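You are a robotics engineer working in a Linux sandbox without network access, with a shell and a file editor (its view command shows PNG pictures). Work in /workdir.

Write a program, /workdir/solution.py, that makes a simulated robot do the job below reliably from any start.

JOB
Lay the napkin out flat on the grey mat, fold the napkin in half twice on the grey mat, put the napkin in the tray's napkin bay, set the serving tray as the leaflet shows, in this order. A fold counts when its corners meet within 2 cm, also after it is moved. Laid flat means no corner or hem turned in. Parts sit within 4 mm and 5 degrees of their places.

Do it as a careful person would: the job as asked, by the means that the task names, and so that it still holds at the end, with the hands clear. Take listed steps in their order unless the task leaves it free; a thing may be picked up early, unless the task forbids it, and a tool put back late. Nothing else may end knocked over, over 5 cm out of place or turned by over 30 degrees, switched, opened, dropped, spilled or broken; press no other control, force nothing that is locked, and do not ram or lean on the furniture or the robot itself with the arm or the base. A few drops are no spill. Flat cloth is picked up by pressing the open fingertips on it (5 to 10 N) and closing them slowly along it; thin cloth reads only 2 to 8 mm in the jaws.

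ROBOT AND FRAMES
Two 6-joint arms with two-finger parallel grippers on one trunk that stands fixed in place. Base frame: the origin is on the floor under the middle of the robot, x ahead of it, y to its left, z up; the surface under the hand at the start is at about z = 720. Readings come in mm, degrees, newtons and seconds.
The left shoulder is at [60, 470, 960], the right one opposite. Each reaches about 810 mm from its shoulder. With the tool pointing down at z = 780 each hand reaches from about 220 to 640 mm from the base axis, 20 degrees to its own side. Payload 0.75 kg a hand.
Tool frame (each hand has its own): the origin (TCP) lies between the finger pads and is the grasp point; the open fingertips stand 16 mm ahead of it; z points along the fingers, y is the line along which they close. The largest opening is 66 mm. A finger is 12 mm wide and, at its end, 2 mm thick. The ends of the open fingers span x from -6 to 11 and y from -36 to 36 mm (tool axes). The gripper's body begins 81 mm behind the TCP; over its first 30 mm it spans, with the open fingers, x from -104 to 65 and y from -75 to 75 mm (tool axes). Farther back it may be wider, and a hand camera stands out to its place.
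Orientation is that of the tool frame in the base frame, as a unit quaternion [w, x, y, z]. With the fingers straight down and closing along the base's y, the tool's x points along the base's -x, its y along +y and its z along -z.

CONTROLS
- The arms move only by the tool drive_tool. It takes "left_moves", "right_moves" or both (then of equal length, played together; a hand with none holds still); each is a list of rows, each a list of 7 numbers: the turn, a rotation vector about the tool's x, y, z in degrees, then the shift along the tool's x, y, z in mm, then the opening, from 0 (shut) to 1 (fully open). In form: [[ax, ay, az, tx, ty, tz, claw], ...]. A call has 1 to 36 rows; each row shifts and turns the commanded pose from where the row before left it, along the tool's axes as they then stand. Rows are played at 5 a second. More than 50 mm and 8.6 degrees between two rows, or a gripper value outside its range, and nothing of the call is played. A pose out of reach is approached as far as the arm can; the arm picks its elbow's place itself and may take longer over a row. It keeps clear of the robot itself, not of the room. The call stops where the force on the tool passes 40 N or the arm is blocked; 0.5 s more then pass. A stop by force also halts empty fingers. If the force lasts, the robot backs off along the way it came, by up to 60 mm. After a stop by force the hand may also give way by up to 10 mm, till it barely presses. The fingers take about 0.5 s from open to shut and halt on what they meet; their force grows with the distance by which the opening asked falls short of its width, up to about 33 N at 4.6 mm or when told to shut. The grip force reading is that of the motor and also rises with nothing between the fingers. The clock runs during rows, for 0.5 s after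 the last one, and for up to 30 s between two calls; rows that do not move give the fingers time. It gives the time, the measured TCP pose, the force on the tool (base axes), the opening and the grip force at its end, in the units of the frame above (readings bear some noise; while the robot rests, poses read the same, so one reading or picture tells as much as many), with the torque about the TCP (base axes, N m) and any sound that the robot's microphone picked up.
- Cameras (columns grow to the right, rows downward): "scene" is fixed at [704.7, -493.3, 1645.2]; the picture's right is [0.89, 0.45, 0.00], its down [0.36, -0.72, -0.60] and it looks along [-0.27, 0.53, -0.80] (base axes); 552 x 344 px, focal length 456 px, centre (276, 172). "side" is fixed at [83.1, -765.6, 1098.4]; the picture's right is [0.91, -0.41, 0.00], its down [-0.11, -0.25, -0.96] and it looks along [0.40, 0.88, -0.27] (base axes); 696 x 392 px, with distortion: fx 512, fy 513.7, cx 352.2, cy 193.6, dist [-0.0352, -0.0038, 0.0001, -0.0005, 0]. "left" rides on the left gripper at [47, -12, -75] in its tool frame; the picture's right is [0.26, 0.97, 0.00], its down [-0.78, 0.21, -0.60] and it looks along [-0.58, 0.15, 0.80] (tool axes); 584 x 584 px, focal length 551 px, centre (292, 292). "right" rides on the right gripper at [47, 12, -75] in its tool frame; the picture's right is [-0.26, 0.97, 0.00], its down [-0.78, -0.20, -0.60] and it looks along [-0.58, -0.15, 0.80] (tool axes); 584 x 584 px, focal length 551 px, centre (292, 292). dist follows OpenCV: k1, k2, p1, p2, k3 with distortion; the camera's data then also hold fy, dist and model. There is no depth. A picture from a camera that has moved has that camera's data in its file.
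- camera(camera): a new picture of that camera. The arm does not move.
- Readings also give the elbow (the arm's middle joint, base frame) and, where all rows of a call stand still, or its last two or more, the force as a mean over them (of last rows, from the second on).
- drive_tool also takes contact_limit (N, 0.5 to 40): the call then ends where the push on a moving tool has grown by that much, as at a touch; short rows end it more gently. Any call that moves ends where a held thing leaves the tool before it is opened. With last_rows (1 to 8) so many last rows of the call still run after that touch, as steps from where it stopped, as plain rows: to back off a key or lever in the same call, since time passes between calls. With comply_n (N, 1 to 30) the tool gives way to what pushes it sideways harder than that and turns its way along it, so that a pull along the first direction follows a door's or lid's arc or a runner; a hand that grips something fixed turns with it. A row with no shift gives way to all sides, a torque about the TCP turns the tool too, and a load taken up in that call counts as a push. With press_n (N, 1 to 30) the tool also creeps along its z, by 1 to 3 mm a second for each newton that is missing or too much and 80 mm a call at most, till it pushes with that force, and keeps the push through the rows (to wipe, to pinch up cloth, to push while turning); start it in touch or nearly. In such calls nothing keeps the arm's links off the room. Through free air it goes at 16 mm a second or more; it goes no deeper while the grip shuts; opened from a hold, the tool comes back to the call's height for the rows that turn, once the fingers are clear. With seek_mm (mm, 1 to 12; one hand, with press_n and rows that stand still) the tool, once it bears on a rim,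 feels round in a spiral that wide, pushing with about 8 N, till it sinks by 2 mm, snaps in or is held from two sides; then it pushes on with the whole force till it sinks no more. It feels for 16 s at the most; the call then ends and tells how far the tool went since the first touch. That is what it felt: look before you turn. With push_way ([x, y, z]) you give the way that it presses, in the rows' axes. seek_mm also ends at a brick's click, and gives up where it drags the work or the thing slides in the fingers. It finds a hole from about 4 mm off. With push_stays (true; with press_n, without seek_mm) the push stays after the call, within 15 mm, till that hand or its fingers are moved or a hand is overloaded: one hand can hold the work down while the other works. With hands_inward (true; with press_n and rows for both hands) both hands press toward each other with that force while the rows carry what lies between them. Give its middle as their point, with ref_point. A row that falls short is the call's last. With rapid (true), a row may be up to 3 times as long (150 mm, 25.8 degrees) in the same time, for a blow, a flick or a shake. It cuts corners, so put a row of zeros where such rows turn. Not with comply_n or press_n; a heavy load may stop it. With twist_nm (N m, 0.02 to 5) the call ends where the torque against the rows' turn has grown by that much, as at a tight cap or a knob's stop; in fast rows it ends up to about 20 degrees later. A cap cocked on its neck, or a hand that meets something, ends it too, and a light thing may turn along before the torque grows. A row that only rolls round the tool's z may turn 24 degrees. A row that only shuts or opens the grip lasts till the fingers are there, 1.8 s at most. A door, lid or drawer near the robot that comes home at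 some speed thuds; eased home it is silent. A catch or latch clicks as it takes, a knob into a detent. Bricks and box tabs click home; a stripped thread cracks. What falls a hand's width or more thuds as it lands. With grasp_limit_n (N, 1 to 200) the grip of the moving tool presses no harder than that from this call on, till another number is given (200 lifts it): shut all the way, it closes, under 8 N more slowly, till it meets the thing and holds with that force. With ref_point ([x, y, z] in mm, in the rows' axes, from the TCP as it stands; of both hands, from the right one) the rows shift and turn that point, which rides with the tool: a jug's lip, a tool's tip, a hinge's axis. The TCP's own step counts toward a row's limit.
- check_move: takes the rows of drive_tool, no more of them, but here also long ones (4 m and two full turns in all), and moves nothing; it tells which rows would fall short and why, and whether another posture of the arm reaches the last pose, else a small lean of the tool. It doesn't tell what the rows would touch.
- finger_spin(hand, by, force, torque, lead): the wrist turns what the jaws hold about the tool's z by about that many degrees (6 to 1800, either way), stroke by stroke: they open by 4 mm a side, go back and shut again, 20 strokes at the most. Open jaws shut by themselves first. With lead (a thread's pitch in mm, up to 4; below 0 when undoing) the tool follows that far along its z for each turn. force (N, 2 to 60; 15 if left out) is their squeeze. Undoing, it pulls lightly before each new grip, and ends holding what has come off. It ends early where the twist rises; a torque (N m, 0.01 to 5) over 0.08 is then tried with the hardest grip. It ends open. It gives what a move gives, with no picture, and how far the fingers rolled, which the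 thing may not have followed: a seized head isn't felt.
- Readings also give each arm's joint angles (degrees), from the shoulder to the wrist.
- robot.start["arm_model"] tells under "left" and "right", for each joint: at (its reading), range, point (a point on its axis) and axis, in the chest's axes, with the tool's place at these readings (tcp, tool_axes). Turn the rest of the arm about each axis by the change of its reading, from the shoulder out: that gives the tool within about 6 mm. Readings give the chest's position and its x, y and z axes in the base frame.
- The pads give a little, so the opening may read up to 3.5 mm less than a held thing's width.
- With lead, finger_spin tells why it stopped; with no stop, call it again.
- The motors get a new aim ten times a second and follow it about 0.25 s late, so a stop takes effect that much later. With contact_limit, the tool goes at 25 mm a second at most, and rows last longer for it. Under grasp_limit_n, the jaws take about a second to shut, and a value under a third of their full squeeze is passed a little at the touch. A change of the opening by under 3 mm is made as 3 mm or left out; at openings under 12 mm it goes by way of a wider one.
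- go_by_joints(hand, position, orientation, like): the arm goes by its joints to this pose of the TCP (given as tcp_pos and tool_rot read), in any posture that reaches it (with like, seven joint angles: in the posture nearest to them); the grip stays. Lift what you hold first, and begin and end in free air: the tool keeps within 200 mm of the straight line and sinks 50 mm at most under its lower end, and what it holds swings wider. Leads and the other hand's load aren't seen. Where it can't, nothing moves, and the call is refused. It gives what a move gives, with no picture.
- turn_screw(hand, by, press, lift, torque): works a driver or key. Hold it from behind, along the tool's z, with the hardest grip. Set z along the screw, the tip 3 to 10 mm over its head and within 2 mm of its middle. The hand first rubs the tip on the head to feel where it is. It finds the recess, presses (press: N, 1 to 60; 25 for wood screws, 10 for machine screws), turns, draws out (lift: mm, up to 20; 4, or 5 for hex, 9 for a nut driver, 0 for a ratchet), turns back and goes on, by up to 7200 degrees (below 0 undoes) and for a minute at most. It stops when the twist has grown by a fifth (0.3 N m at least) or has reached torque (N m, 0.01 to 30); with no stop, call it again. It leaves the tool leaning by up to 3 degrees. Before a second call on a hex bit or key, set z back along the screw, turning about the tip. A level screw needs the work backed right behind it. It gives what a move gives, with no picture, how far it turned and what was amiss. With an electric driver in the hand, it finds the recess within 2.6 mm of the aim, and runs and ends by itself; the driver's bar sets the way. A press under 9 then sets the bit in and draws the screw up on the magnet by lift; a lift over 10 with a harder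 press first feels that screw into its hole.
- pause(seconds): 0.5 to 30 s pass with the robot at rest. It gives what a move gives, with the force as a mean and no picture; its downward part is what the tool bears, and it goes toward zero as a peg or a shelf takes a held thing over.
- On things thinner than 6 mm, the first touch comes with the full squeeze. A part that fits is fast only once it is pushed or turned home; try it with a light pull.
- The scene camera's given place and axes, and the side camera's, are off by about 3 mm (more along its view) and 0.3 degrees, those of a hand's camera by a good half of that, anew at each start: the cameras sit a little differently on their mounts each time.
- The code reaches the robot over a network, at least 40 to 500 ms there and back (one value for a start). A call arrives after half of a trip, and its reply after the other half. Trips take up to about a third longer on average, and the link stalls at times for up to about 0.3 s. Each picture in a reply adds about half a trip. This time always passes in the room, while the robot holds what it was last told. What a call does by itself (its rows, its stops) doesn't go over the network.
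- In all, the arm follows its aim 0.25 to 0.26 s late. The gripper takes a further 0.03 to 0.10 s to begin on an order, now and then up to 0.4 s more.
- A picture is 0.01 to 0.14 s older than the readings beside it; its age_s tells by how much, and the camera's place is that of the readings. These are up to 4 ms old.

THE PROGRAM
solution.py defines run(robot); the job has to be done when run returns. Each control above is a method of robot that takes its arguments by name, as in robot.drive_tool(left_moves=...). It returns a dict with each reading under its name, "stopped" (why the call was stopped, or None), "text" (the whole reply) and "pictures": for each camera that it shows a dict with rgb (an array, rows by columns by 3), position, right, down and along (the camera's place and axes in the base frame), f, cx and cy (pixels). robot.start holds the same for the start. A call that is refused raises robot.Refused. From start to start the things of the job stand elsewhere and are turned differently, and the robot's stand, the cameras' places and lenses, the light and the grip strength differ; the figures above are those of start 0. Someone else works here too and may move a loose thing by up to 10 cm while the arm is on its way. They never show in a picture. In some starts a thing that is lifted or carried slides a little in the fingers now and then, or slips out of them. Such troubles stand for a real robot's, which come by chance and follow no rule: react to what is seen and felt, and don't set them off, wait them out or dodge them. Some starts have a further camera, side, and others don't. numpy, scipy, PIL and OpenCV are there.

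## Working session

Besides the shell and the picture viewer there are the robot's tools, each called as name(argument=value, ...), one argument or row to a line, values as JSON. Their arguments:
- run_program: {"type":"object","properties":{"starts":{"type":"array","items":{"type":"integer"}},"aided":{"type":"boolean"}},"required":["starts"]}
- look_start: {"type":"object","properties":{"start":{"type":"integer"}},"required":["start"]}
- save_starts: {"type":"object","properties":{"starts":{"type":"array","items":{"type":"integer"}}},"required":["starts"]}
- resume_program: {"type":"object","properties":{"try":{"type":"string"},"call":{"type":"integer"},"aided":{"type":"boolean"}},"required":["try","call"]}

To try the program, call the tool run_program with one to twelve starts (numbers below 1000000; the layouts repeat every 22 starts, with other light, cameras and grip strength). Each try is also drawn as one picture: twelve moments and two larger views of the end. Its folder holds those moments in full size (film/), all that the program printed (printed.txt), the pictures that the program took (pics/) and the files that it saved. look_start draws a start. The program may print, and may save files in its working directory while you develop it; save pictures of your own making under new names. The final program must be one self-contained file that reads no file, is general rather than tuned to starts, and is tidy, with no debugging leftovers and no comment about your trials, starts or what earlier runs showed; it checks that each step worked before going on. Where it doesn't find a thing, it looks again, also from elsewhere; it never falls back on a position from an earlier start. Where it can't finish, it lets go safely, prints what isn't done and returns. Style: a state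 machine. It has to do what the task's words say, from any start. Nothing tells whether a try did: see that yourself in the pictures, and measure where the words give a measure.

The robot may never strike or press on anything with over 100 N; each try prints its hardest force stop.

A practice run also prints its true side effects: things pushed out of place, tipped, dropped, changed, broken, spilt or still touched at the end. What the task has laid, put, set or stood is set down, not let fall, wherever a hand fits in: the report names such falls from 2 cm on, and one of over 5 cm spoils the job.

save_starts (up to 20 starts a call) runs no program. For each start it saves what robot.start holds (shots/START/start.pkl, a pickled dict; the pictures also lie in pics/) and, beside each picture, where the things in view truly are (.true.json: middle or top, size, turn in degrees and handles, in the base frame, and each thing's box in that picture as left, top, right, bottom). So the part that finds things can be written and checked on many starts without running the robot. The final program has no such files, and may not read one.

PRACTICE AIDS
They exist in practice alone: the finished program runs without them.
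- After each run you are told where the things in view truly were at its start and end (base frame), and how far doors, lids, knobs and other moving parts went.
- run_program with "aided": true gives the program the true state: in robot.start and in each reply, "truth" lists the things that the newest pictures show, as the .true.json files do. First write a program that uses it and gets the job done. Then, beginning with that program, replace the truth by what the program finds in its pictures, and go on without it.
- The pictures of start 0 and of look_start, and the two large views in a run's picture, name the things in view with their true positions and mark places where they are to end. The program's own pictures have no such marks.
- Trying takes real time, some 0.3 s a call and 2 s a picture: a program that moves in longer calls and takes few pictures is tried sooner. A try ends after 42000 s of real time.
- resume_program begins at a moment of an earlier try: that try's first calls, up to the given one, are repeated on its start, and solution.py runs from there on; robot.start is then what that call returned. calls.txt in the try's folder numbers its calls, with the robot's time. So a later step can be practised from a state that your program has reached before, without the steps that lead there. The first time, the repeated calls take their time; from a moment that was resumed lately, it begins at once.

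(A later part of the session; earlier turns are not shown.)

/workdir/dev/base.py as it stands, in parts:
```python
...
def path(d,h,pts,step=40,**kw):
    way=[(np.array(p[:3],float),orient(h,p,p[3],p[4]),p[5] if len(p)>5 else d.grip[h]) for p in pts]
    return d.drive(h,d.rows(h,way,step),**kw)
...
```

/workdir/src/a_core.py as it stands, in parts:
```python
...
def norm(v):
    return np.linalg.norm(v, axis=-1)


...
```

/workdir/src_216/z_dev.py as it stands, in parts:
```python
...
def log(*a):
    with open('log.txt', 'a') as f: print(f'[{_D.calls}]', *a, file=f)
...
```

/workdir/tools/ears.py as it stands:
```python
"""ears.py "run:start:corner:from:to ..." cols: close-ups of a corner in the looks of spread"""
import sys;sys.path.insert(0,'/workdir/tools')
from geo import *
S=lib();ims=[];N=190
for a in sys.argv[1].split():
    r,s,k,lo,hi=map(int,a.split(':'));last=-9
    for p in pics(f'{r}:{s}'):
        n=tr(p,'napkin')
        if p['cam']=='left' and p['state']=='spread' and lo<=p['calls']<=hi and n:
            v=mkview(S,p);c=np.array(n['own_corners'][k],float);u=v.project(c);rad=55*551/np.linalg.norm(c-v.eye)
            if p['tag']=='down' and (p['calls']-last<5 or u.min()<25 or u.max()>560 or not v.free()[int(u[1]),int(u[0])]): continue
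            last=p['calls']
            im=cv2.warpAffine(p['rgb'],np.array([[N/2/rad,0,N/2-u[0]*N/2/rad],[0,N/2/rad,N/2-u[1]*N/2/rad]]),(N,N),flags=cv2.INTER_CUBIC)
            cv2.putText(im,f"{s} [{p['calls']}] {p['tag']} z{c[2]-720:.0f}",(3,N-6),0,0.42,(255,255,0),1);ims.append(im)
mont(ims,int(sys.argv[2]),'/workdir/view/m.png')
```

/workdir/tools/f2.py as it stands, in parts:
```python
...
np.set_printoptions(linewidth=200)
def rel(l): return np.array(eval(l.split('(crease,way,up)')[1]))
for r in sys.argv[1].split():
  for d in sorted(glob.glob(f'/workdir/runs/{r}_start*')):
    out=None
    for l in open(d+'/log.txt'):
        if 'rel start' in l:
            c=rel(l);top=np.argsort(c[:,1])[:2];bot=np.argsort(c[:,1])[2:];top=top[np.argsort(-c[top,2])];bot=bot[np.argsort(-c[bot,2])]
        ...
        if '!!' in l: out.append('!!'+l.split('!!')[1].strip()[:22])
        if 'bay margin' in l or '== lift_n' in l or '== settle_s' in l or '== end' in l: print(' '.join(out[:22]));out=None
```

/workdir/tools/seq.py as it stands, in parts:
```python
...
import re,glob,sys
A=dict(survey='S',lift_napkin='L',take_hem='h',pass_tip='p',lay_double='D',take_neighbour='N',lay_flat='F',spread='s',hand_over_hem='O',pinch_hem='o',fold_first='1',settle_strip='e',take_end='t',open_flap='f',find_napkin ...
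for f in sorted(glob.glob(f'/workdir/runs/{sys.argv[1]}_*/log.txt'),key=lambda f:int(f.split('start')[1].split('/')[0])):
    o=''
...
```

```bash
cd /workdir; sed -n '/def touch/,$p' src/a_core.py; cat tools/geo.py | head -60
```

```text
    def touch(self, arm, spot, R, opening, within=2.0):
        """Set the fingertips down on a spot; returns the spot at the height at which they met it."""
        over, miss = spot - R[:, 2] * TIP, np.zeros(3)
        self.go(arm, (over + 50 * UP, R, opening), (over + 20 * UP, R, opening), speed=160)
        for tries_left in (2, 1, 0):
            for height in (14, 7):
                self.settle(arm, over + height * UP - miss, R, within=1.0, tries=1)
            if arm.tips[2] > spot[2] + 11:
                self.settle(arm, over + 7 * UP - miss, R, within=1.0, tries=1)
            arm.gauge()
            self.bear(arm, [(spot - miss + UP * z, R, opening) for z in (3, 0, 0)], 2)
            for _ in range(4):
                height = arm.tips[2]
                self.bear(arm, [(at(spot - miss, height), R, opening)], 4)
                if height - arm.tips[2] < 1.2:
                    break
            off = at(arm.tips - spot, 0)
            if not tries_left or abs(off @ R[:, 1]) < within and norm(off) < 2.5 * within:
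                return at(spot - miss, arm.tips[2])
            miss = miss + 0.6 * off
            self.go(arm, (over + 30 * UP, R, opening))

    def hover(self, arm, p, R, opening=None):
        """Bring the free hand exactly to a pose from above, so that its joints are ready to go on downward."""
        self.go(arm, (p + 26 * UP, R, opening), speed=110)
        for rises in ((18, 12), (5, 0)):
            ceiling = max(arm.place[2] - 2, p[2] - 3)
            self.trace(arm, [(at(p, min(p[2] + rise, ceiling)), R) for rise in rises])
            log('      hover', round(ceiling + 2 - p[2]), arm.place - p)  #D

    def lower(self, arm, poses):
        """Lower what the hand holds exactly along poses (place, axes), pressing lightly on what it meets."""
        first, R = poses[0]
        self.hover(arm, first + 9 * UP, R)
        log('      over', arm.place - first - 9 * UP)  #D
        self.trace(arm, [(first + rise * UP, R) for rise in (5, 2.5)] + poses, 1.5)
        log('      down', arm.place - poses[-1][0], arm.force)  #D

    def push(self, arm, pushes, enough=np.inf):
        """Push straight down with growing force, or until the hand has sunk far enough, and ease off."""
        tips, R, most = arm.tips, arm.pose[1], max(arm.strength(*arm.pose), 8)
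        for newtons in pushes:
            self.bear(arm, [(at(tips, arm.tips[2] - 1), R, arm.opening)] * 2, min(newtons, most))
            log('      push', min(newtons, most), arm.tips - tips, arm.force)  #D
            if newtons >= most or norm(arm.force) > 28 or newtons > 12 and tips[2] - arm.tips[2] > enough:
                break
        self.bear(arm, [(at(tips, arm.tips[2]), R, arm.opening)], 0)

    def pinch(self, arm, spot, R, opening, newtons=5.0, within=2.0):
        """Gather flat cloth between the fingertips."""
        spot = self.touch(arm, spot, R, opening, within)
        widths = [opening, *np.linspace(opening, 0, 2 + int(opening / 5))]
        for _ in range(3):
            if not self.bear(arm, [(spot, R, width) for width in widths], newtons):
                break
            widths = np.linspace(arm.width, 0, 2 + int(arm.width / 5))
        log('   pinch', spot, 'tips', arm.tips - spot, 'w', arm.width, 'F', arm.force)  #D
        self.check_grip(arm)

    def check_grip(self, arm, least=0.3, back=(0, 0, 0)):
        if arm.width < least:
            self.let_go(arm, back)
            raise Trouble("the fingers did not get hold of the cloth")

    def nip(self, arm, spot, R, opening):
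        """Close the fingertips on a spot without pressing down, so that they take only what stands higher."""
        p = spot - R[:, 2] * TIP
        self.go(arm, (p + 75 * UP, R, opening), speed=180)
        self.hover(arm, p + 16 * UP, R)
        self.trace(arm, [(p + rise * UP, R) for rise in (10, 5, 2, 0)])
        pic(self, arm, 'nip'); log('   toe', arm.place - p)  #D
        self.grip(arm, 0, 5)
        log('   nip w', arm.width)  #D
        self.check_grip(arm)

    def arch(self, arm, spot, R):
        """Push cloth up into an arch between the fingertips and leave it standing; returns the height of its foot."""
        spot = self.touch(arm, spot, R, JAW, within=3)
        self.bear(arm, [(spot, R, width) for width in [JAW, *np.arange(JAW, 29, -3)]], 12)
        self.bear(arm, [(spot + UP * rise, R, arm.opening) for rise in (6, 12, 12)], 0)
        return spot[2]

    def scoop(self, arm, edge, way, depth, slant):
        """Slip the lower of the slanted fingers that way under a raised edge, and close on it."""
        R, gape = facing(bearing(way) - 90, 0, slant), 54
        p = edge + R[:, 1] * gape / 2 - R[:, 2] * TIP
        self.go(arm, (p - way * 10 + 70 * UP, R, gape), speed=180)
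        self.hover(arm, p - way * 10 + 14 * UP, R)
        self.trace(arm, [(p - way * 8 + rise * UP, R) for rise in (8, 3, 1)])
        self.trace(arm, [(p + way * run, R) for run in np.linspace(-6, depth, 5)])
        pic(self, arm, 'scoop'); log('   toe', arm.place - p)  #D
        self.grip(arm, 0, 4)
        log('   scoop w', arm.width)  #D

    def wipe(self, arm, spot, way):
        """Pin cloth on a spot with one fingertip, and sweep the other that way, close over it."""
        R = turn(np.cross(way, UP) * 5) @ arm.standing(spot, arm.handy(spot, bearing(way) + 90))
        line = R[:, 1] * np.sign(R[:, 1] @ way)
        spot = self.touch(arm, spot + line * 7, R, 14, within=4) - line * 7
        self.bear(arm, [(spot + line * width / 2, R, width) for width in np.linspace(14, JAW, 8)], 3)
        self.go(arm, (arm.place + 70 * UP, None, None))

    def slide(self, arm, spot, goal, turned=0.0):
        """Press the open fingertips on cloth and take it along to the goal, turning with it."""
        yaw = arm.azimuth((spot + goal) / 2)
        first, last = arm.standing(spot, yaw - turned / 2), arm.standing(goal, yaw + turned / 2)
        way, spot = at(goal - spot, 0), self.touch(arm, spot, first, 40, within=6)
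        self.bear(arm, [(spot + way * t, turn(turn_vector(last @ first.T) * t) @ first, 40)
                        for t in ease(np.linspace(0, 1, 4 + int(norm(way) / 18)))], 6)
        self.go(arm, (arm.place + 60 * UP, None, None))

    def shake(self, arm, way):
        """Shake hanging cloth out, that way and back, and let it come to rest."""
        p, R = arm.command
        self.drive({arm: [(p + way * share, R, arm.opening) for share in (0.5, -1, 1, -1, 1, -1, 1, -1, 0.5, 0, 0)]}, rapid=True)
        self.wait(1.0)

    def smooth_out(self, arm, way):
        """Set pinched cloth down that way on, and stroke it flat with the opening fingers."""
        tips, R = arm.tips, arm.pose[1]
        spot, arm.lag = at(tips + way, TABLE), np.zeros(6)
        self.go(arm, (spot - way * 0.4 + 12 * UP - R[:, 2] * TIP, R, None), speed=80)
        self.bear(arm, [(spot, R, 0)], 1)
        self.bear(arm, [(spot, R, opening) for opening in (0, 14, 28, 42)], 3)
        self.go(arm, (arm.place + 90 * UP, None, None))

    def let_go(self, arm, back=(0, 0, 0)):
        """Open a little, so that the fingers take no cloth along, and rise."""
        self.grip(arm, 24, 2)
        self.go(arm, (arm.place + back + 20 * UP, None, None), (arm.place + back + 90 * UP, None, JAW), speed=140)
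import sys;sys.path.insert(0,'/workdir/tools')
import os;os.path.exists("/workdir/view/m.png") and os.remove("/workdir/view/m.png")
from mont import *
from scipy.spatial.transform import Rotation as Rot
from scipy.optimize import least_squares
np.set_printoptions(suppress=True,precision=2,linewidth=200)
def camR(p):
    R=np.array([p['right'],p['down'],p['along']]).T
    u,_,vt=np.linalg.svd(R); return u@vt
def proj(p,X,R=None,C=None):
    R=camR(p) if R is None else R; C=p['position'] if C is None else C
    c=(np.atleast_2d(X)-C)@R
    x=c[:,:2]/c[:,2:]
    if 'dist' in p:
        k=p['dist'];r2=(x**2).sum(1,keepdims=True);x=x*(1+k[0]*r2+k[1]*r2**2)
    return x*[p['f'],p.get('fy',p['f'])]+[p['cx'],p['cy']]
def circ(c,r,n=40):
    a=np.linspace(0,2*np.pi,n);return np.c_[c[0]+r*np.cos(a),c[1]+r*np.sin(a),np.full(n,c[2])]
def trayT(t):
    a=np.radians(t['yaw']+90);R=np.array([[np.cos(a),-np.sin(a),0],[np.sin(a),np.cos(a),0],[0,0,1]])
    return lambda X:np.atleast_2d(X)@R.T+[t['centre'][0],t['centre'][1],0]
def draw(im,p,X,col=(0,255,255),R=None,C=None,s=1):
    R_=camR(p) if R is None else R; C_=p['position'] if C is None else C
    if (((X-C_)@R_)[:,2]<10).any(): return
    u=proj(p,X,R,C)
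    cv2.polylines(im,[np.round((u*s-0.5)*16).astype(np.int32)],False,col,1,cv2.LINE_AA,4)
def overlay(p,T,R=None,C=None):
    im=p['rgb'].copy();f=trayT(T['serving tray'])
    rect=np.array([[-165,-135,740],[165,-135,740],[165,135,740],[-165,135,740],[-165,-135,740.]])
    for i in range(4): draw(im,p,f(np.linspace(rect[i],rect[i+1],2)),R=R,C=C)
    for k,r,z in [('salt pot',22,766),('oregano pot',22,766),('pepper pot',22,766),('oil cruet',11,815),('blue lid',22,728),('green lid',22,728),('black lid',22,728),('yellow stopper',11.5,744)]:
        draw(im,p,circ([*T[k]['centre'][:2],z],r),R=R,C=C)
    return im
def ortho(p,x0,x1,y0,y1,z,res=1.0,f=None,R=None,C=None):
    xs=np.arange(x1,x0,-res);ys=np.arange(y1,y0,-res)
    X=np.stack([*np.meshgrid(xs,ys,indexing='ij'),np.full((len(xs),len(ys)),float(z))],-1).reshape(-1,3)
    if f: X=f(X)
    u=(proj(p,X,R,C)-0.5).reshape(len(xs),len(ys),2).astype(np.float32)
    return cv2.remap(p['rgb'],u[...,0],u[...,1],cv2.INTER_CUBIC)
def grid(im,x1,y1,res,step=50):
    im=im.copy()
    for x in np.arange(np.floor(x1/step)*step,x1-im.shape[0]*res,-step):
        r=int((x1-x)/res);cv2.line(im,(0,r),(12,r),(0,255,255),1);cv2.putText(im,str(int(x)),(14,r+4),0,0.4,(0,255,255),1)
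    for y in np.arange(np.floor(y1/step)*step,y1-im.shape[1]*res,-step):
        r=int((y1-y)/res);cv2.line(im,(r,0),(r,12),(0,255,255),1);cv2.putText(im,str(int(y)),(r-10,24),0,0.4,(0,255,255),1)
    return im
import types
def lib():
    m=types.ModuleType('lib'); src=''.join(open(f).read() for f in sorted(glob.glob('/workdir/src/[a-y]_*.py')))
    m.log=print; exec(compile(src,'lib','exec'),m.__dict__); return m
_model=load(0)['arm_model']
def mkview(S,p):
    arm=None
    if p['cam'] in('left','right'):
        st=dict(p['read']);st['arm_model']=_model
        arm=S.Arm(p['cam'],st)
        if 'cal' in p: arm.offsets,arm.mount=p['cal'][p['cam']]
    return S.View(p['cam'],p,arm)
def tr(p,name):
    for t in p['truth'] or []:
```

```bash
cd /workdir; cat > tools/f3.py <<'E'
"""f3.py RUNS: (v,u) of the corners of layers 2,3,4 against layer 1 through the second fold; R = layer 3 against layer 4"""
import sys,re;sys.path.insert(0,'/workdir/tools')
import glob,pickle,numpy as np
f=lambda x:','.join(str(int(round(v))) for v in x)
def rel(l): return np.array(eval(l.split('(crease,way,up)')[1]))
for r in sys.argv[1].split():
  for d in sorted(glob.glob(f'/workdir/runs/{r}_start*')):
    out=None;near=None;st=''
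    for l in open(d+'/log.txt'):
        if '] == ' in l: st=l.split()[2]
        if l.startswith('[') and 'options' in l and "'near'" in l: near=eval(l.split('options')[1])['near']
        if st in('spread','mark_hem') and ' NAP [' in l: c=np.array(eval(l.split('NAP')[1].split('open')[0]));near=np.argsort(c[:,0])[:2];diag=max(near,key=lambda i:-c[i,1])%2
        if 'rel start' in l:
            c=rel(l);R=np.argsort(c[:,1])[:2];L=np.argsort(c[:,1])[2:]
            R=sorted(R,key=(lambda i:i not in near) if near is not None else (lambda i:c[i,2]));L=sorted(L,key=lambda i:(i-R[0])%2==0);order=[L[0],L[1],R[1],R[0]]
            out=[d.split('/')[-1].replace('_start',':'),'AB'[R[0]%2],f"L({f((c[L[1]]-c[L[0]])[:2])}) R({f(c[R[1]]-c[R[0]])})"]
        if not out: continue
        if 'scoop w' in l or 'nip w' in l: out.append('w'+l.split()[-1])
        if re.search('rel (arched|held|laid)',l): c=rel(l);out.append(l.split()[2][0]+'('+f((c[R[1]]-c[R[0]])[:2])+')')
        if 'rel end' in l: c=rel(l)[order];out.append('<'+' '.join(f((x-c[0])[:2]) for x in c[1:])+f" g{np.linalg.norm(c[:,None]-c,axis=-1).max():.0f}>")
        if '   flap ' in l: out.append('flap'+f(np.array(l.split('[')[2].split(']')[0].split(),float)))
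        if '   GAP' in l: out.append('est'+l.split()[2])
        if '== stow' in l: out.append('STOW')
        if '!!' in l: out.append('!!'+l.split('!!')[1].strip()[:10])
        if '== lift_n' in l or '== settle_s' in l or '== end' in l: print(' '.join(out[:26]));out=None
E
python3 tools/f3.py "218 219" | grep '<' | cut -c1-250; python3 tools/f3.py "205 206 207 208 209 210 211 212 213 214 216 218 219" | awk '{print $1,$2,$3,$4}' | awk '!s[$1]++' | sort -k2,2 -s | tr '\n' ';'; python3 tools/tag.py 219 "take_end fold_second" "scoop lifted nearly landed" 250 0 6
```

```text
218:190 A L(3,8) R(5,12,3) w1.7 l(9,9) <4,8 -1,4 -7,4 g15> flap86,116,3 w10.1 <2,8 -6,6 -12,7 g16> est22 STOW w2.6 <3,5 -5,3 -10,4 g15> <4,5 -4,3 -9,4 g15> est23 !!check_bay 
218:227 A L(13,0) R(9,2,1) w1.9 l(6,2) <11,0 9,3 4,1 g11> flap60,124,3 w1.8 <13,2 10,3 5,0 g13> est13 STOW w1.8 !!stow the f <15,0 11,0 10,-9 g15> est17 STOW w2.4 <15,-2 13,-1 11,-13 g17> <16,-1 13,0 12,-12 g17> est55 !!check_bay 
218:251 A L(17,21) R(5,6,0) w1.8 l(9,14) <17,21 13,24 11,15 g28> flap68,114,-2 w1.6 <17,21 -1,24 0,15 g27> est21 STOW w1.6 !!stow the f <18,21 1,24 1,15 g28> est20 STOW w2.3
218:281 A L(-1,9) R(5,5,2) w2.2 l(6,5) <-2,8 12,12 6,13 g17> flap78,136,4 w10.2 <-1,8 -2,13 -5,12 g14> est12 STOW w2.4 <-2,8 -1,10 3,-10 g21> est26 !!check_bay 
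218:291 A L(24,-3) R(3,-2,4) w1.8 l(5,19) <24,-4 14,5 10,-9 g24> flap70,138,5 w1.8 <25,-5 9,4 10,-14 g25> est24 STOW w2.2 <29,-6 16,0 19,-27 g33> est55 !!check_bay 
219:309 A L(8,3) R(5,6,2) w1.9 l(7,11) <7,3 20,-11 14,-17 g23> flap82,122,0 w6.7 <6,3 4,-7 -14,-3 g21> est27 !!check_squa
219:322 A L(4,6) R(8,8,3) w2.0 l(12,14) <5,5 3,13 -16,11 g22> flap60,136,6 w10.2 <3,5 1,14 -17,12 g21> est24 STOW w4.1 <4,3 3,6 -11,3 g16> <3,1 3,4 -11,3 g15> est22 !!check_bay 
219:334 A L(-2,6) R(-1,16,12) w1.6 l(-59,299) <-2,7 -10,-4 8,-308 g315> flap34,74,-4 w0.0 !!open_flap  <-2,7 -10,-4 1,-308 g315> flap40,142,-4 w1.9 <-3,7 -13,-6 -84,-145 g175> est51 !!check_squa
219:339 B L(7,-9) R(2,-8,4) w2.3 l(32,48) <7,-7 20,4 18,-16 g25> flap78,104,-2 w0.0 !!open_flap  <6,-7 20,3 18,-16 g25> flap74,68,-2 w1.8
219:345 B L(10,-4) R(2,-5,1) w1.8 l(9,18) <11,-5 17,11 13,-13 g24> flap64,136,6 w1.8 <11,-6 10,9 11,-15 g24> est25 !!check_squa
219:383 B L(11,-10) R(-3,-6,0) w2.1 l(4,11) <10,-9 18,11 20,-5 g22> flap92,68,-1 w1.6 <11,-10 -5,17 3,1 g31> est21 STOW w2.3 <12,-9 -4,13 5,-3 g27> <11,-8 -6,14 4,-2 g28> est20 !!check_bay 
205:19 A L(0,12) R(5,11,6);206:19 A L(0,12) R(5,11,6);207:19 A L(0,12) R(5,11,6);208:19 A L(0,12) R(5,11,6);209:19 A L(0,12) R(5,11,6);Traceback (most recent call last):
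  File "/workdir/tools/f3.py", line 21, in <module>
    if '   flap ' in l: out.append('flap'+f(np.array(l.split('[')[2].split(']')[0].split(),float)))
                                            ~~~~~~~~^^^^^^^^^^^^^^^^^^^^^^^^^^^^^^^^^^^^^^^^^^^^^
ValueError: could not convert string to float: '15,'
```

View /workdir/view/m.png

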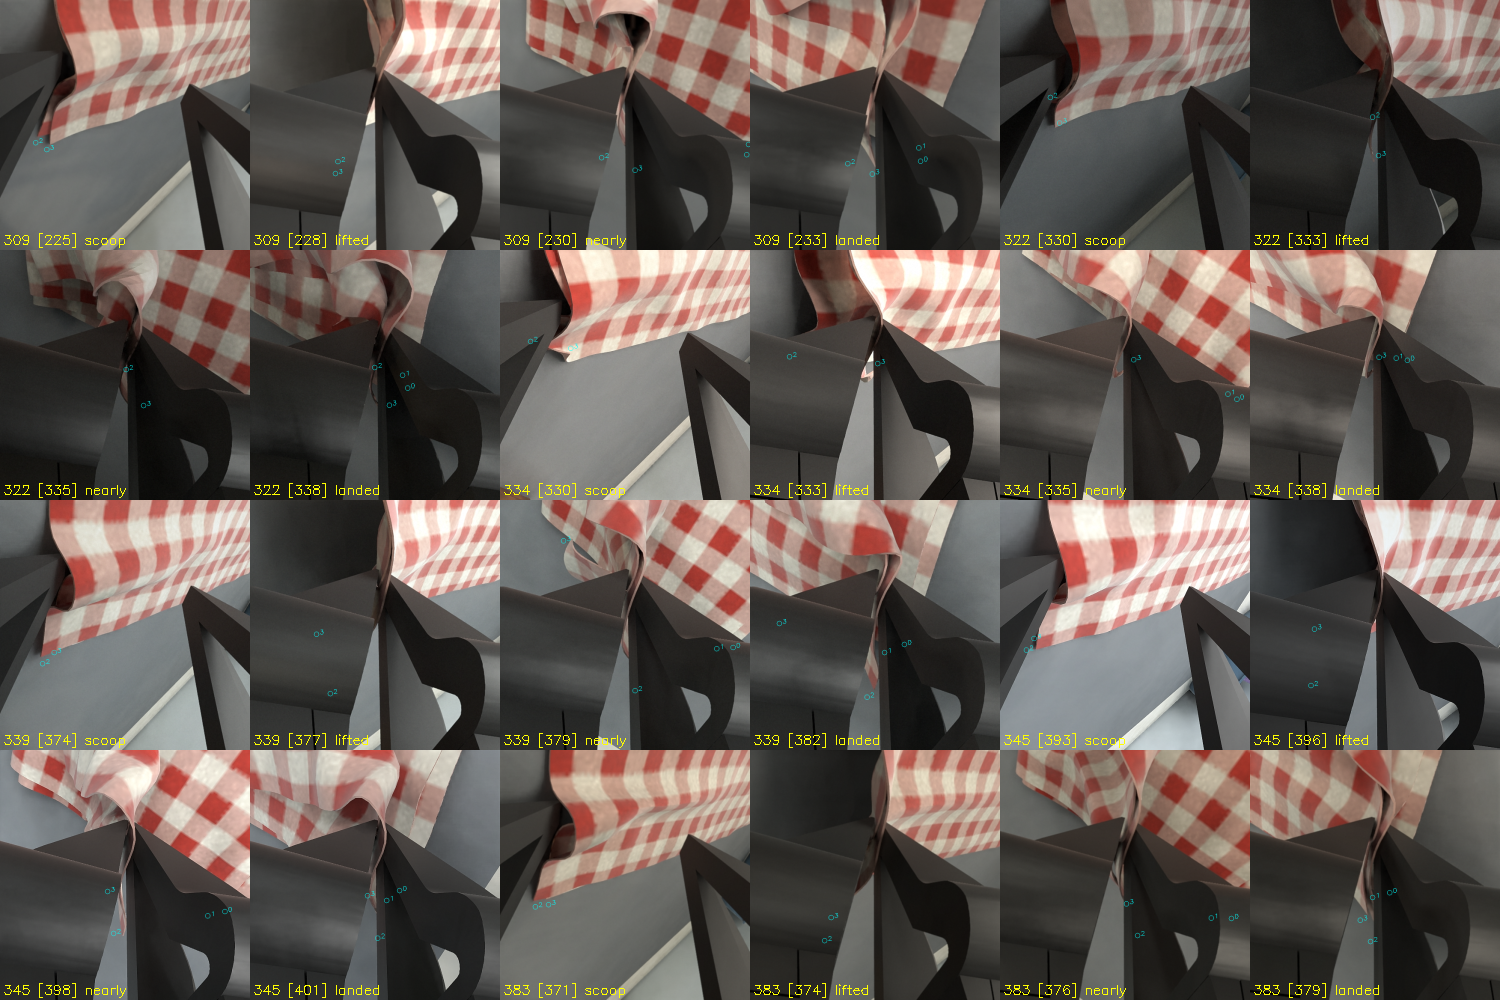

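```bash
cd /workdir; ls . dev | tr '\n' ' '; echo; for r in $(seq 60 204); do d=$(ls -d runs/$(printf %03d $r)_* 2>/dev/null | head -1); [ -z "$d" ] && continue; echo "$r:$(grep -h -o '== [a-z_0-9]*' $d/log.txt 2>/dev/null | awk '{print $2}' | awk '!s[$0]++' | grep -v -E 'end|survey|lift_napkin|take_hem|pass_tip|lay_double|take_neighbour|lay_flat|spread|recover|part|seat|tray|cap|way' | tr '\n' ',')"; done | awk -F: '{if($2!=p)print; p=$2}' | cut -c1-150
```

```text
.: __pycache__ cmd dev go.sh looks.pkl mk.sh old pics plan.json runs shots solution.py src src_103 src_130 src_171 src_176 src_182 src_188 src_213 src_214a src_215a src_216 start0 tools var view  dev: base.py c1.py e1.py e10.py e11.py e12.py e13.py e14.py e15.py e16.py e17.py e18.py e19.py e2.py e20.py e21.py e22.py e23.py e24.py e25.py e26.py e27.py e28.py e29.py e3.py e30.py e31.py e32.py e33.py e34.py e35.py e36.py e37.py e38.py e39.py e4.py e40.py e41.py e42.py e5.py e6.py e7.py e8.py e9.py lib1.py lib2.py main.py s1.py toss.py x.py x1.py x_b2.py x_fold.py x_trace.py xs.py 
107:x1,
108:
111:fold_second,check_square,
116:
117:inspect,
118:fold_second,check_square,
124:fold_second,check_square,stow,
125:fold_second,
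126:hand_over_hem,take_other_hem,fold_first,settle_strip,fold_second,check_square,stow,
127:fold_second,
131:begin2,turn_strip,hand_over_fold,fold_second,check_square,
132:hand_over_fold,fold_second,check_square,
133:fold_second,check_square,
135:probe,
136:hand2,zip,
138:over_c,flap,
139:over_c,
140:over_c,flap,
142:place,pivot,flap,
143:over_p,flap,
148:pivot,
149:hang,
150:rehang,
151:watch,flap,
153:rehang,flap,
154:hang,flap,
155:pivot,flap,
156:hang,flap,
159:hand_over_hem,pinch_hem,fold_first,settle_strip,turn_strip,fold_second,
160:hand_over_hem,pinch_hem,fold_first,settle_strip,
161:hand_over_hem,pinch_hem,fold_first,settle_strip,turn_strip,fold_second,check_square,
162:looks,
163:probe,
164:
169:set_trace,
171:
172:set_trace,
174:
177:pinch_strip,fold_second,check_square,stow,check_bay,
178:test,
181:turn_strip,
182:turn_strip,hand_over_fold,pinch_hems,
185:f2,check_square,
186:ch,
187:ch,stow,
188:s2,stow,
189:fold_second,check_square,stow,
191:r2,stow,
192:hand_over_hem,pinch_hem,fold_first,settle_strip,
193:b2,stow,
197:b2,
198:b2,stow,
```

```bash
cd /workdir; python3 tools/ears.py "219:313:3:90:151 219:313:3:365:419 219:356:3:133:310 219:383:3:77:151 219:322:3:75:230 219:345:3:75:181 219:377:3:372:438" 8; grep -E "ear [0-9]|pinch \[" runs/219_start{313,322,383,334,368}/log.txt | cut -c14-130
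```

```text
t313/log.txt:[40]    pinch [338.  234.  725.7] tips [-0.8 -0.3 -0.1] w 1.9 F [-4.8  4.3  9.9]
t313/log.txt:[87]    pinch [412.7 415.2 720.8] tips [2.  0.8 0.1] w 3.0 F [-2.9  1.3 11.2]
t313/log.txt:[130]    ear 3 1
t313/log.txt:[143]    ear 3 2
t313/log.txt:[149]    pinch [458.2 687.2 721.7] tips [ 3.8  1.9 -0.4] w 0.0 F [-1.1 -0.6  8.3]
t313/log.txt:[172]    pinch [680.  344.  724.5] tips [ 1.3 -0.6  0. ] w 6.6 F [-10.7   1.4  10.1]
t313/log.txt:[201]    pinch [430.1 424.4 720.9] tips [-0.6  0.   0.1] w 1.9 F [-1.9  0.2 11.8]
t313/log.txt:[330]    pinch [442.  744.  721.2] tips [-0.7 -0.2 -0.1] w 3.3 F [ 1.3  1.2 10.3]
t313/log.txt:[359]    pinch [444.5 397.7 721.3] tips [ 0.5 -0.2 -0.2] w 1.8 F [-2.9  1.4  7.9]
t313/log.txt:[404]    ear 3 1
t313/log.txt:[419]    ear 3 2
t322/log.txt:[40]    pinch [360.  154.  728.2] tips [-5.1 -1.3 -0.3] w 1.4 F [-3.   1.   9.3]
t322/log.txt:[69]    pinch [392.4 302.6 722.6] tips [-0.4 -1.2 -0.1] w 2.0 F [ 0.3 -0.3 11.5]
t322/log.txt:[120]    ear 2 1
t322/log.txt:[164]    ear 2 2
t322/log.txt:[238]    pinch [580.3 587.5 722.9] tips [ 0.4  0.7 -0. ] w 2.4 F [ 2.2  0.8 10.6]
t322/log.txt:[251]    pinch [510.3 250.7 725.2] tips [ 1.2 -0.2  0.2] w 2.0 F [-2.1  0.3  8. ]
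t322/log.txt:[283]    pinch [546.9 436.7 722.6] tips [-0.2 -0.4 -0.1] w 2.0 F [-1.1  0.2 10.2]
t322/log.txt:[422]    pinch [474.  -18.  732.7] tips [-2.3 -2.2 -0. ] w 3.7 F [-2.5  1.7  9.8]
t322/log.txt:[508]    pinch [381.  306.9 722.8] tips [ 2.7  0.7 -0.4] w 3.1 F [-0.9  1.2 10.8]
t383/log.txt:[40]    pinch [390.  104.  724.2] tips [-6.8 -4.1 -0. ] w 1.6 F [-6.1  4.1 11. ]
t383/log.txt:[71]    pinch [401.7 337.6 718.5] tips [-2.3  1.  -0.3] w 2.1 F [ 0.3 -0.5 10.9]
t383/log.txt:[143]    ear 1 1
t383/log.txt:[149]    pinch [642.4 211.1 719.7] tips [ 1.1 -4.2 -0.3] w 0.0 F [-0.5 -0.2  7.1]
t383/log.txt:[172]    pinch [464. 608. 718.] tips [-0.3 -0.7 -0.3] w 2.3 F [-1.9 -0.7  9.8]
t383/log.txt:[201]    pinch [379.7 344.3 718.4] tips [-1.9  0.2 -0.2] w 2.5 F [ 0.1 -0.3 10.6]
t383/log.txt:[270]    pinch [614.4 583.2 717.9] tips [-0.2  0.9 -1.5] w 1.8 F [0.2 0.1 5.1]
t383/log.txt:[293]    pinch [505.3 255.3 719.6] tips [ 0.2 -1.5  0.1] w 2.3 F [-2.   0.8  9.5]
t383/log.txt:[326]    pinch [561.9 437.7 716.9] tips [ 1.1 -0.7 -0. ] w 2.3 F [-3.5  0.4  8.8]
t383/log.txt:[465]    pinch [360.  -50.  728.6] tips [ 0.5 -1.8  0. ] w 4.1 F [-0.6  1.  10.1]
t334/log.txt:[40]    pinch [370.    0.  727.6] tips [-2.7 -2.4  0.1] w 5.0 F [-0.4 -0.8 10.3]
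t334/log.txt:[125]    pinch [348.2 292.4 721.6] tips [ 1.2  0.1 -0.2] w 1.9 F [-2.7  2.3 11.3]
t334/log.txt:[206]    ear 2 1
t334/log.txt:[252]    pinch [626.9 483.3 722.6] tips [-0.  -0.4 -0.2] w 2.2 F [-3.8 -0.3  5.6]
t334/log.txt:[265]    pinch [480.7 169.8 723.9] tips [ 1.  -2.1 -0.1] w 2.2 F [-3.9  2.1  7.9]
t334/log.txt:[285]    pinch [596.7 421.9 722.3] tips [ 1.8 -0.1 -0.1] w 1.9 F [-0.7  0.1  7. ]
t334/log.txt:[405]    pinch [488.  494.  722.6] tips [ 2.  -0.6 -0.1] w 6.2 F [-2.9  0.2  8.4]
t368/log.txt:[40]    pinch [346.  136.  725.4] tips [-5.5 -2.8 -0.3] w 1.7 F [-4.5  3.6 11.8]
t368/log.txt:[70]    pinch [371.6 321.6 720.1] tips [-1.   0.5 -0.3] w 2.3 F [-1.   0.5 10.7]
t368/log.txt:[152]    pinch [567.7 532.2 719.2] tips [ 2.1  1.5 -0.3] w 2.3 F [-4.3 -0.8  8.3]
t368/log.txt:[163]    pinch [466.9 203.3 722.1] tips [ 1.8 -0.4 -0.2] w 2.3 F [-4.5  2.2  7.9]
t368/log.txt:[195]    pinch [540.2 446.8 719.3] tips [ 0.2  0.5 -0.3] w 3.0 F [-4.   0.4  8.4]
t368/log.txt:[253]    pinch [504.  256.  720.1] tips [ 1.8 -2.4 -0.2] w 3.3 F [-2.   0.8  6.3]
t368/log.txt:[346]    pinch [367.4 289.9 719.9] tips [0.3 1.  0.2] w 3.0 F [-0.4  1.2 12.2]
t368/log.txt:[398]    ear 1 1
t368/log.txt:[404]    pinch [611.  164.9 721.4] tips [-0.5 -2.6 -0.2] w 2.3 F [ 0.8 -0.8 10.8]
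```

View /workdir/view/m.png

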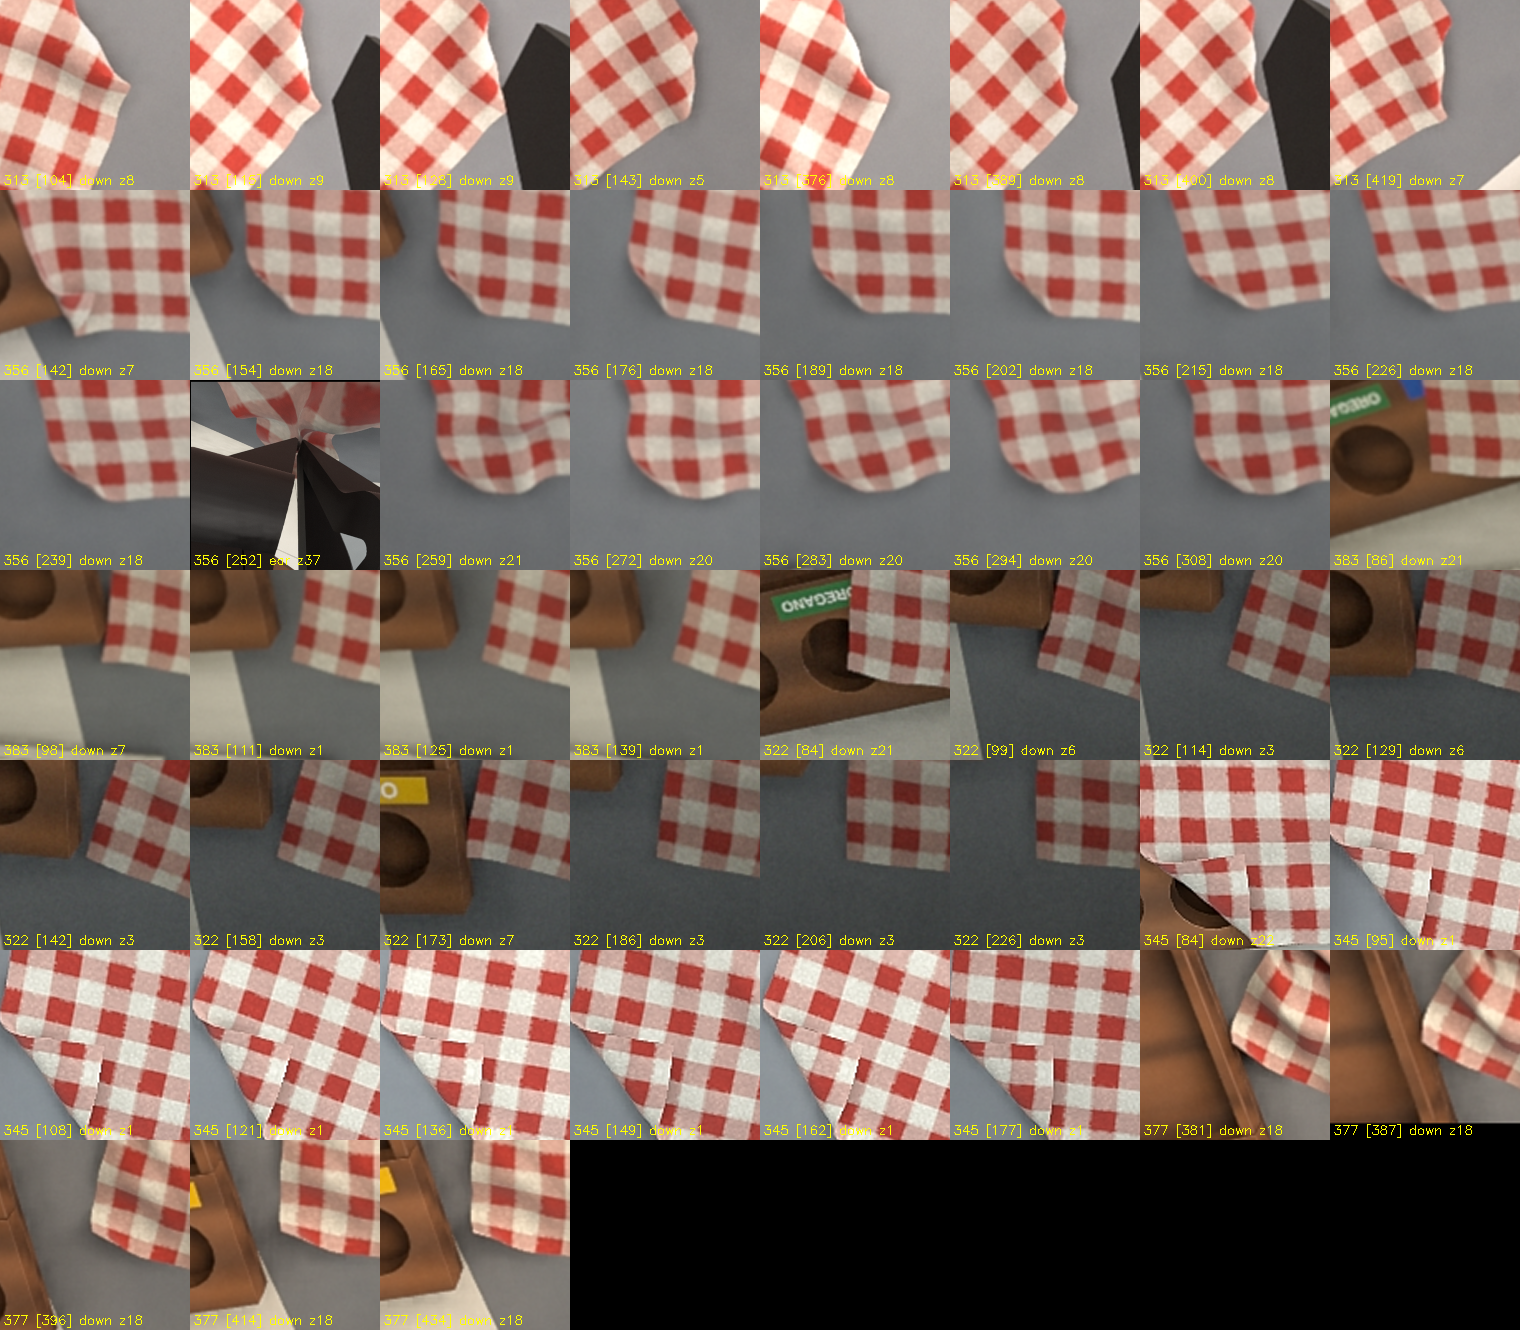

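```bash
cd /workdir; cat > /tmp/c3.py <<'E'
import glob,numpy as np,re
n=np.linalg.norm
for r in (214,216,218,219):
  for d in sorted(glob.glob(f'/workdir/runs/{r}_start*')):
    o=[];st='';last=None;cyc=0
    for l in open(d+'/log.txt'):
        if '] == ' in l:
            new=l.split()[2]
            if st=='spread' and last is not None: o.append(f"FLAT({n(last[1]-last[3]):.0f} z{last[3,2]-720:.0f})");break
            st=new
            if st in('shake_out','pass_tip','lift_napkin'): o.append(st[0])
        if 'pinch [' in l and st in('lift_napkin','take_neighbour'): o.append('w'+l.split(' w ')[1].split()[0])
        if ' NAP [' in l:
            c=np.array(eval(l.split('NAP')[1].split('open')[0]),float)
            if 'hang NAP' in l:
                k=c[:,2].argmax();o.append(f"{k}:"+'/'.join(f"{n(c[(k+j)%4]-c[k]):.0f}" for j in (1,2,3)))
            if st=='spread': last=c
    print(d.split('/')[-1].replace('_start',':'),' '.join(o[:9]+o[9:][-2:]))
E
python3 /tmp/c3.py | cut -c1-150
```

```text
214:44 l w1.7 0:307/458/294 w1.7 FLAT(522 z3)
214:45 l w1.5 0:307/463/307 l w2.2 p 1:179/325/313 p 3:307/462/318 w2.2 FLAT(521 z4)
214:46 l w2.5 0:315/461/296 w1.8 FLAT(524 z2)
214:47 l w3.8 p 0:256/279/200 p 2:284/473/366 0:309/479/317 w2.3 FLAT(502 z11)
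214:48 l w2.2 0:252/321/224 p 0:252/320/223 0:253/321/223 p 2:300/497/373 0:306/473/320 w1.4 FLAT(528 z1)
214:49 l w1.7 0:279/428/265 w1.9 FLAT(519 z4)
214:72 l w1.4 0:290/443/277 w1.7 FLAT(521 z1)
214:73 l w1.9 0:290/445/281 w20.5 1:155/321/301 p 1:150/316/299 1:150/316/299 p w2.2 FLAT(521 z1)
214:74 l w1.6 0:303/466/300 l w1.3 1:163/121/307 p 1:162/121/305 1:162/121/306 w1.6 FLAT(523 z1)
214:75 l w1.5 0:309/463/308 l w1.6 1:208/310/214 p 1:208/309/211 1:209/309/211 w2.1 FLAT(386 z4)
214:76 l w1.4 0:290/447/296 l w0.0 l w2.5 1:39/54/235 p w2.2 FLAT(521 z1)
214:77 l w2.1 0:295/449/281 w2.1 FLAT(521 z1)
216:102 l w1.7 0:267/384/296 p 0:275/390/301 0:267/384/295 p 2:246/426/298 0:277/438/303 w2.3 FLAT(503 z22)
216:106 l w1.6 0:280/436/284 w1.6 FLAT(498 z6)
216:121 l w1.4 0:273/326/239 p 0:274/329/240 0:273/327/240 p 2:274/457/359 2:280/464/366 w1.9 FLAT(510 z11)
216:125 l w1.6 0:297/428/282 w1.9 FLAT(523 z4)
216:129 l w1.6 0:289/443/292 l w2.0 p 1:182/351/268 1:182/351/268 p 2:310/470/315 l
216:132 l w2.0 0:302/443/318 w2.3 FLAT(524 z1)
216:144 l w2.8 0:268/351/193 p 0:269/351/193 0:269/351/193 p 2:259/430/291 0:312/491/333 w2.1 FLAT(523 z1)
216:148 l w1.9 0:296/463/297 w1.6 FLAT(525 z1)
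216:162 l w1.6 0:286/432/299 w1.9 FLAT(516 z4)
216:167 l w2.3 0:175/363/247 p 0:175/368/253 0:176/366/251 p 2:333/489/322 0:311/447/301 w2.1 FLAT(521 z1)
216:171 l w2.1 0:268/414/248 l w3.4 3:220/367/243 p 3:218/369/244 3:216/366/245 w3.6 FLAT(524 z2)
216:98 l w1.6 0:296/423/303 p 0:301/427/308 0:291/419/299 p 2:325/476/352 0:323/488/339 w2.2 FLAT(501 z14)
218:176 l w2.0 0:280/416/295 s 0:281/440/292 w2.0 FLAT(520 z2)
218:190 l w1.7 0:300/467/319 w2.0 FLAT(523 z1)
218:201 l w1.9 0:171/336/227 s 0:171/368/241 p 0:172/371/242 0:172/369/241 p w2.0 FLAT(522 z1)
218:217 l w1.6 0:291/466/301 l w0.9 3:271/445/326 w1.9 FLAT(521 z8)
218:227 l w1.3 0:287/454/311 w1.8 FLAT(520 z1)
218:230 l w3.1 0:308/470/303 l w3.1 s 1:319/459/286 w2.0 FLAT(497 z3)
218:251 l w1.8 0:273/443/277 w1.4 FLAT(513 z1)
218:260 l w1.7 0:298/453/289 w2.0 FLAT(523 z5)
218:268 l w2.2 0:182/373/265 s 0:188/377/268 p 0:190/381/273 0:191/381/271 p w1.9 FLAT(505 z10)
218:281 l w1.8 0:267/428/266 w2.2 FLAT(522 z1)
218:291 l w1.8 0:277/422/288 w2.2 FLAT(518 z3)
218:306 l w2.9 s p 0:272/347/185 0:271/347/184 p 2:287/450/297 0:317/469/334 w1.5 FLAT(525 z9)
219:309 l w1.6 0:301/444/272 w2.3 FLAT(523 z2)
219:313 l w1.9 0:288/442/275 0:287/445/276 w3.0 FLAT(480 z5)
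219:322 l w1.4 0:276/431/283 w2.0 FLAT(519 z3)
219:334 l w5.0 0:276/310/233 s 0:278/380/235 p 0:280/383/238 0:279/382/235 p w1.9 FLAT(504 z11)
219:339 l w1.6 0:296/454/295 l w2.3 s p 1:260/340/293 1:260/341/293 w2.3 FLAT(519 z8)
219:345 l w3.1 0:311/458/295 w1.5 FLAT(437 z1)
219:356 l w2.0 0:181/362/227 s 0:188/368/246 p 0:191/372/251 0:189/370/248 p w2.4 FLAT(492 z20)
219:361 l w1.6 0:292/443/298 w3.5 FLAT(40 z0)
219:368 l w1.7 0:271/438/280 w2.3 FLAT(521 z1)
219:377 l w3.1 s p 0:255/344/185 0:255/344/186 p 2:276/452/306 0:324/491/332 w1.6 FLAT(449 z1)
219:383 l w1.6 0:278/431/270 w2.1 FLAT(512 z1)
219:391 l w1.5 0:275/338/242 s 0:279/416/243 l w4.8 s p w3.4 FLAT(37 z1)
```

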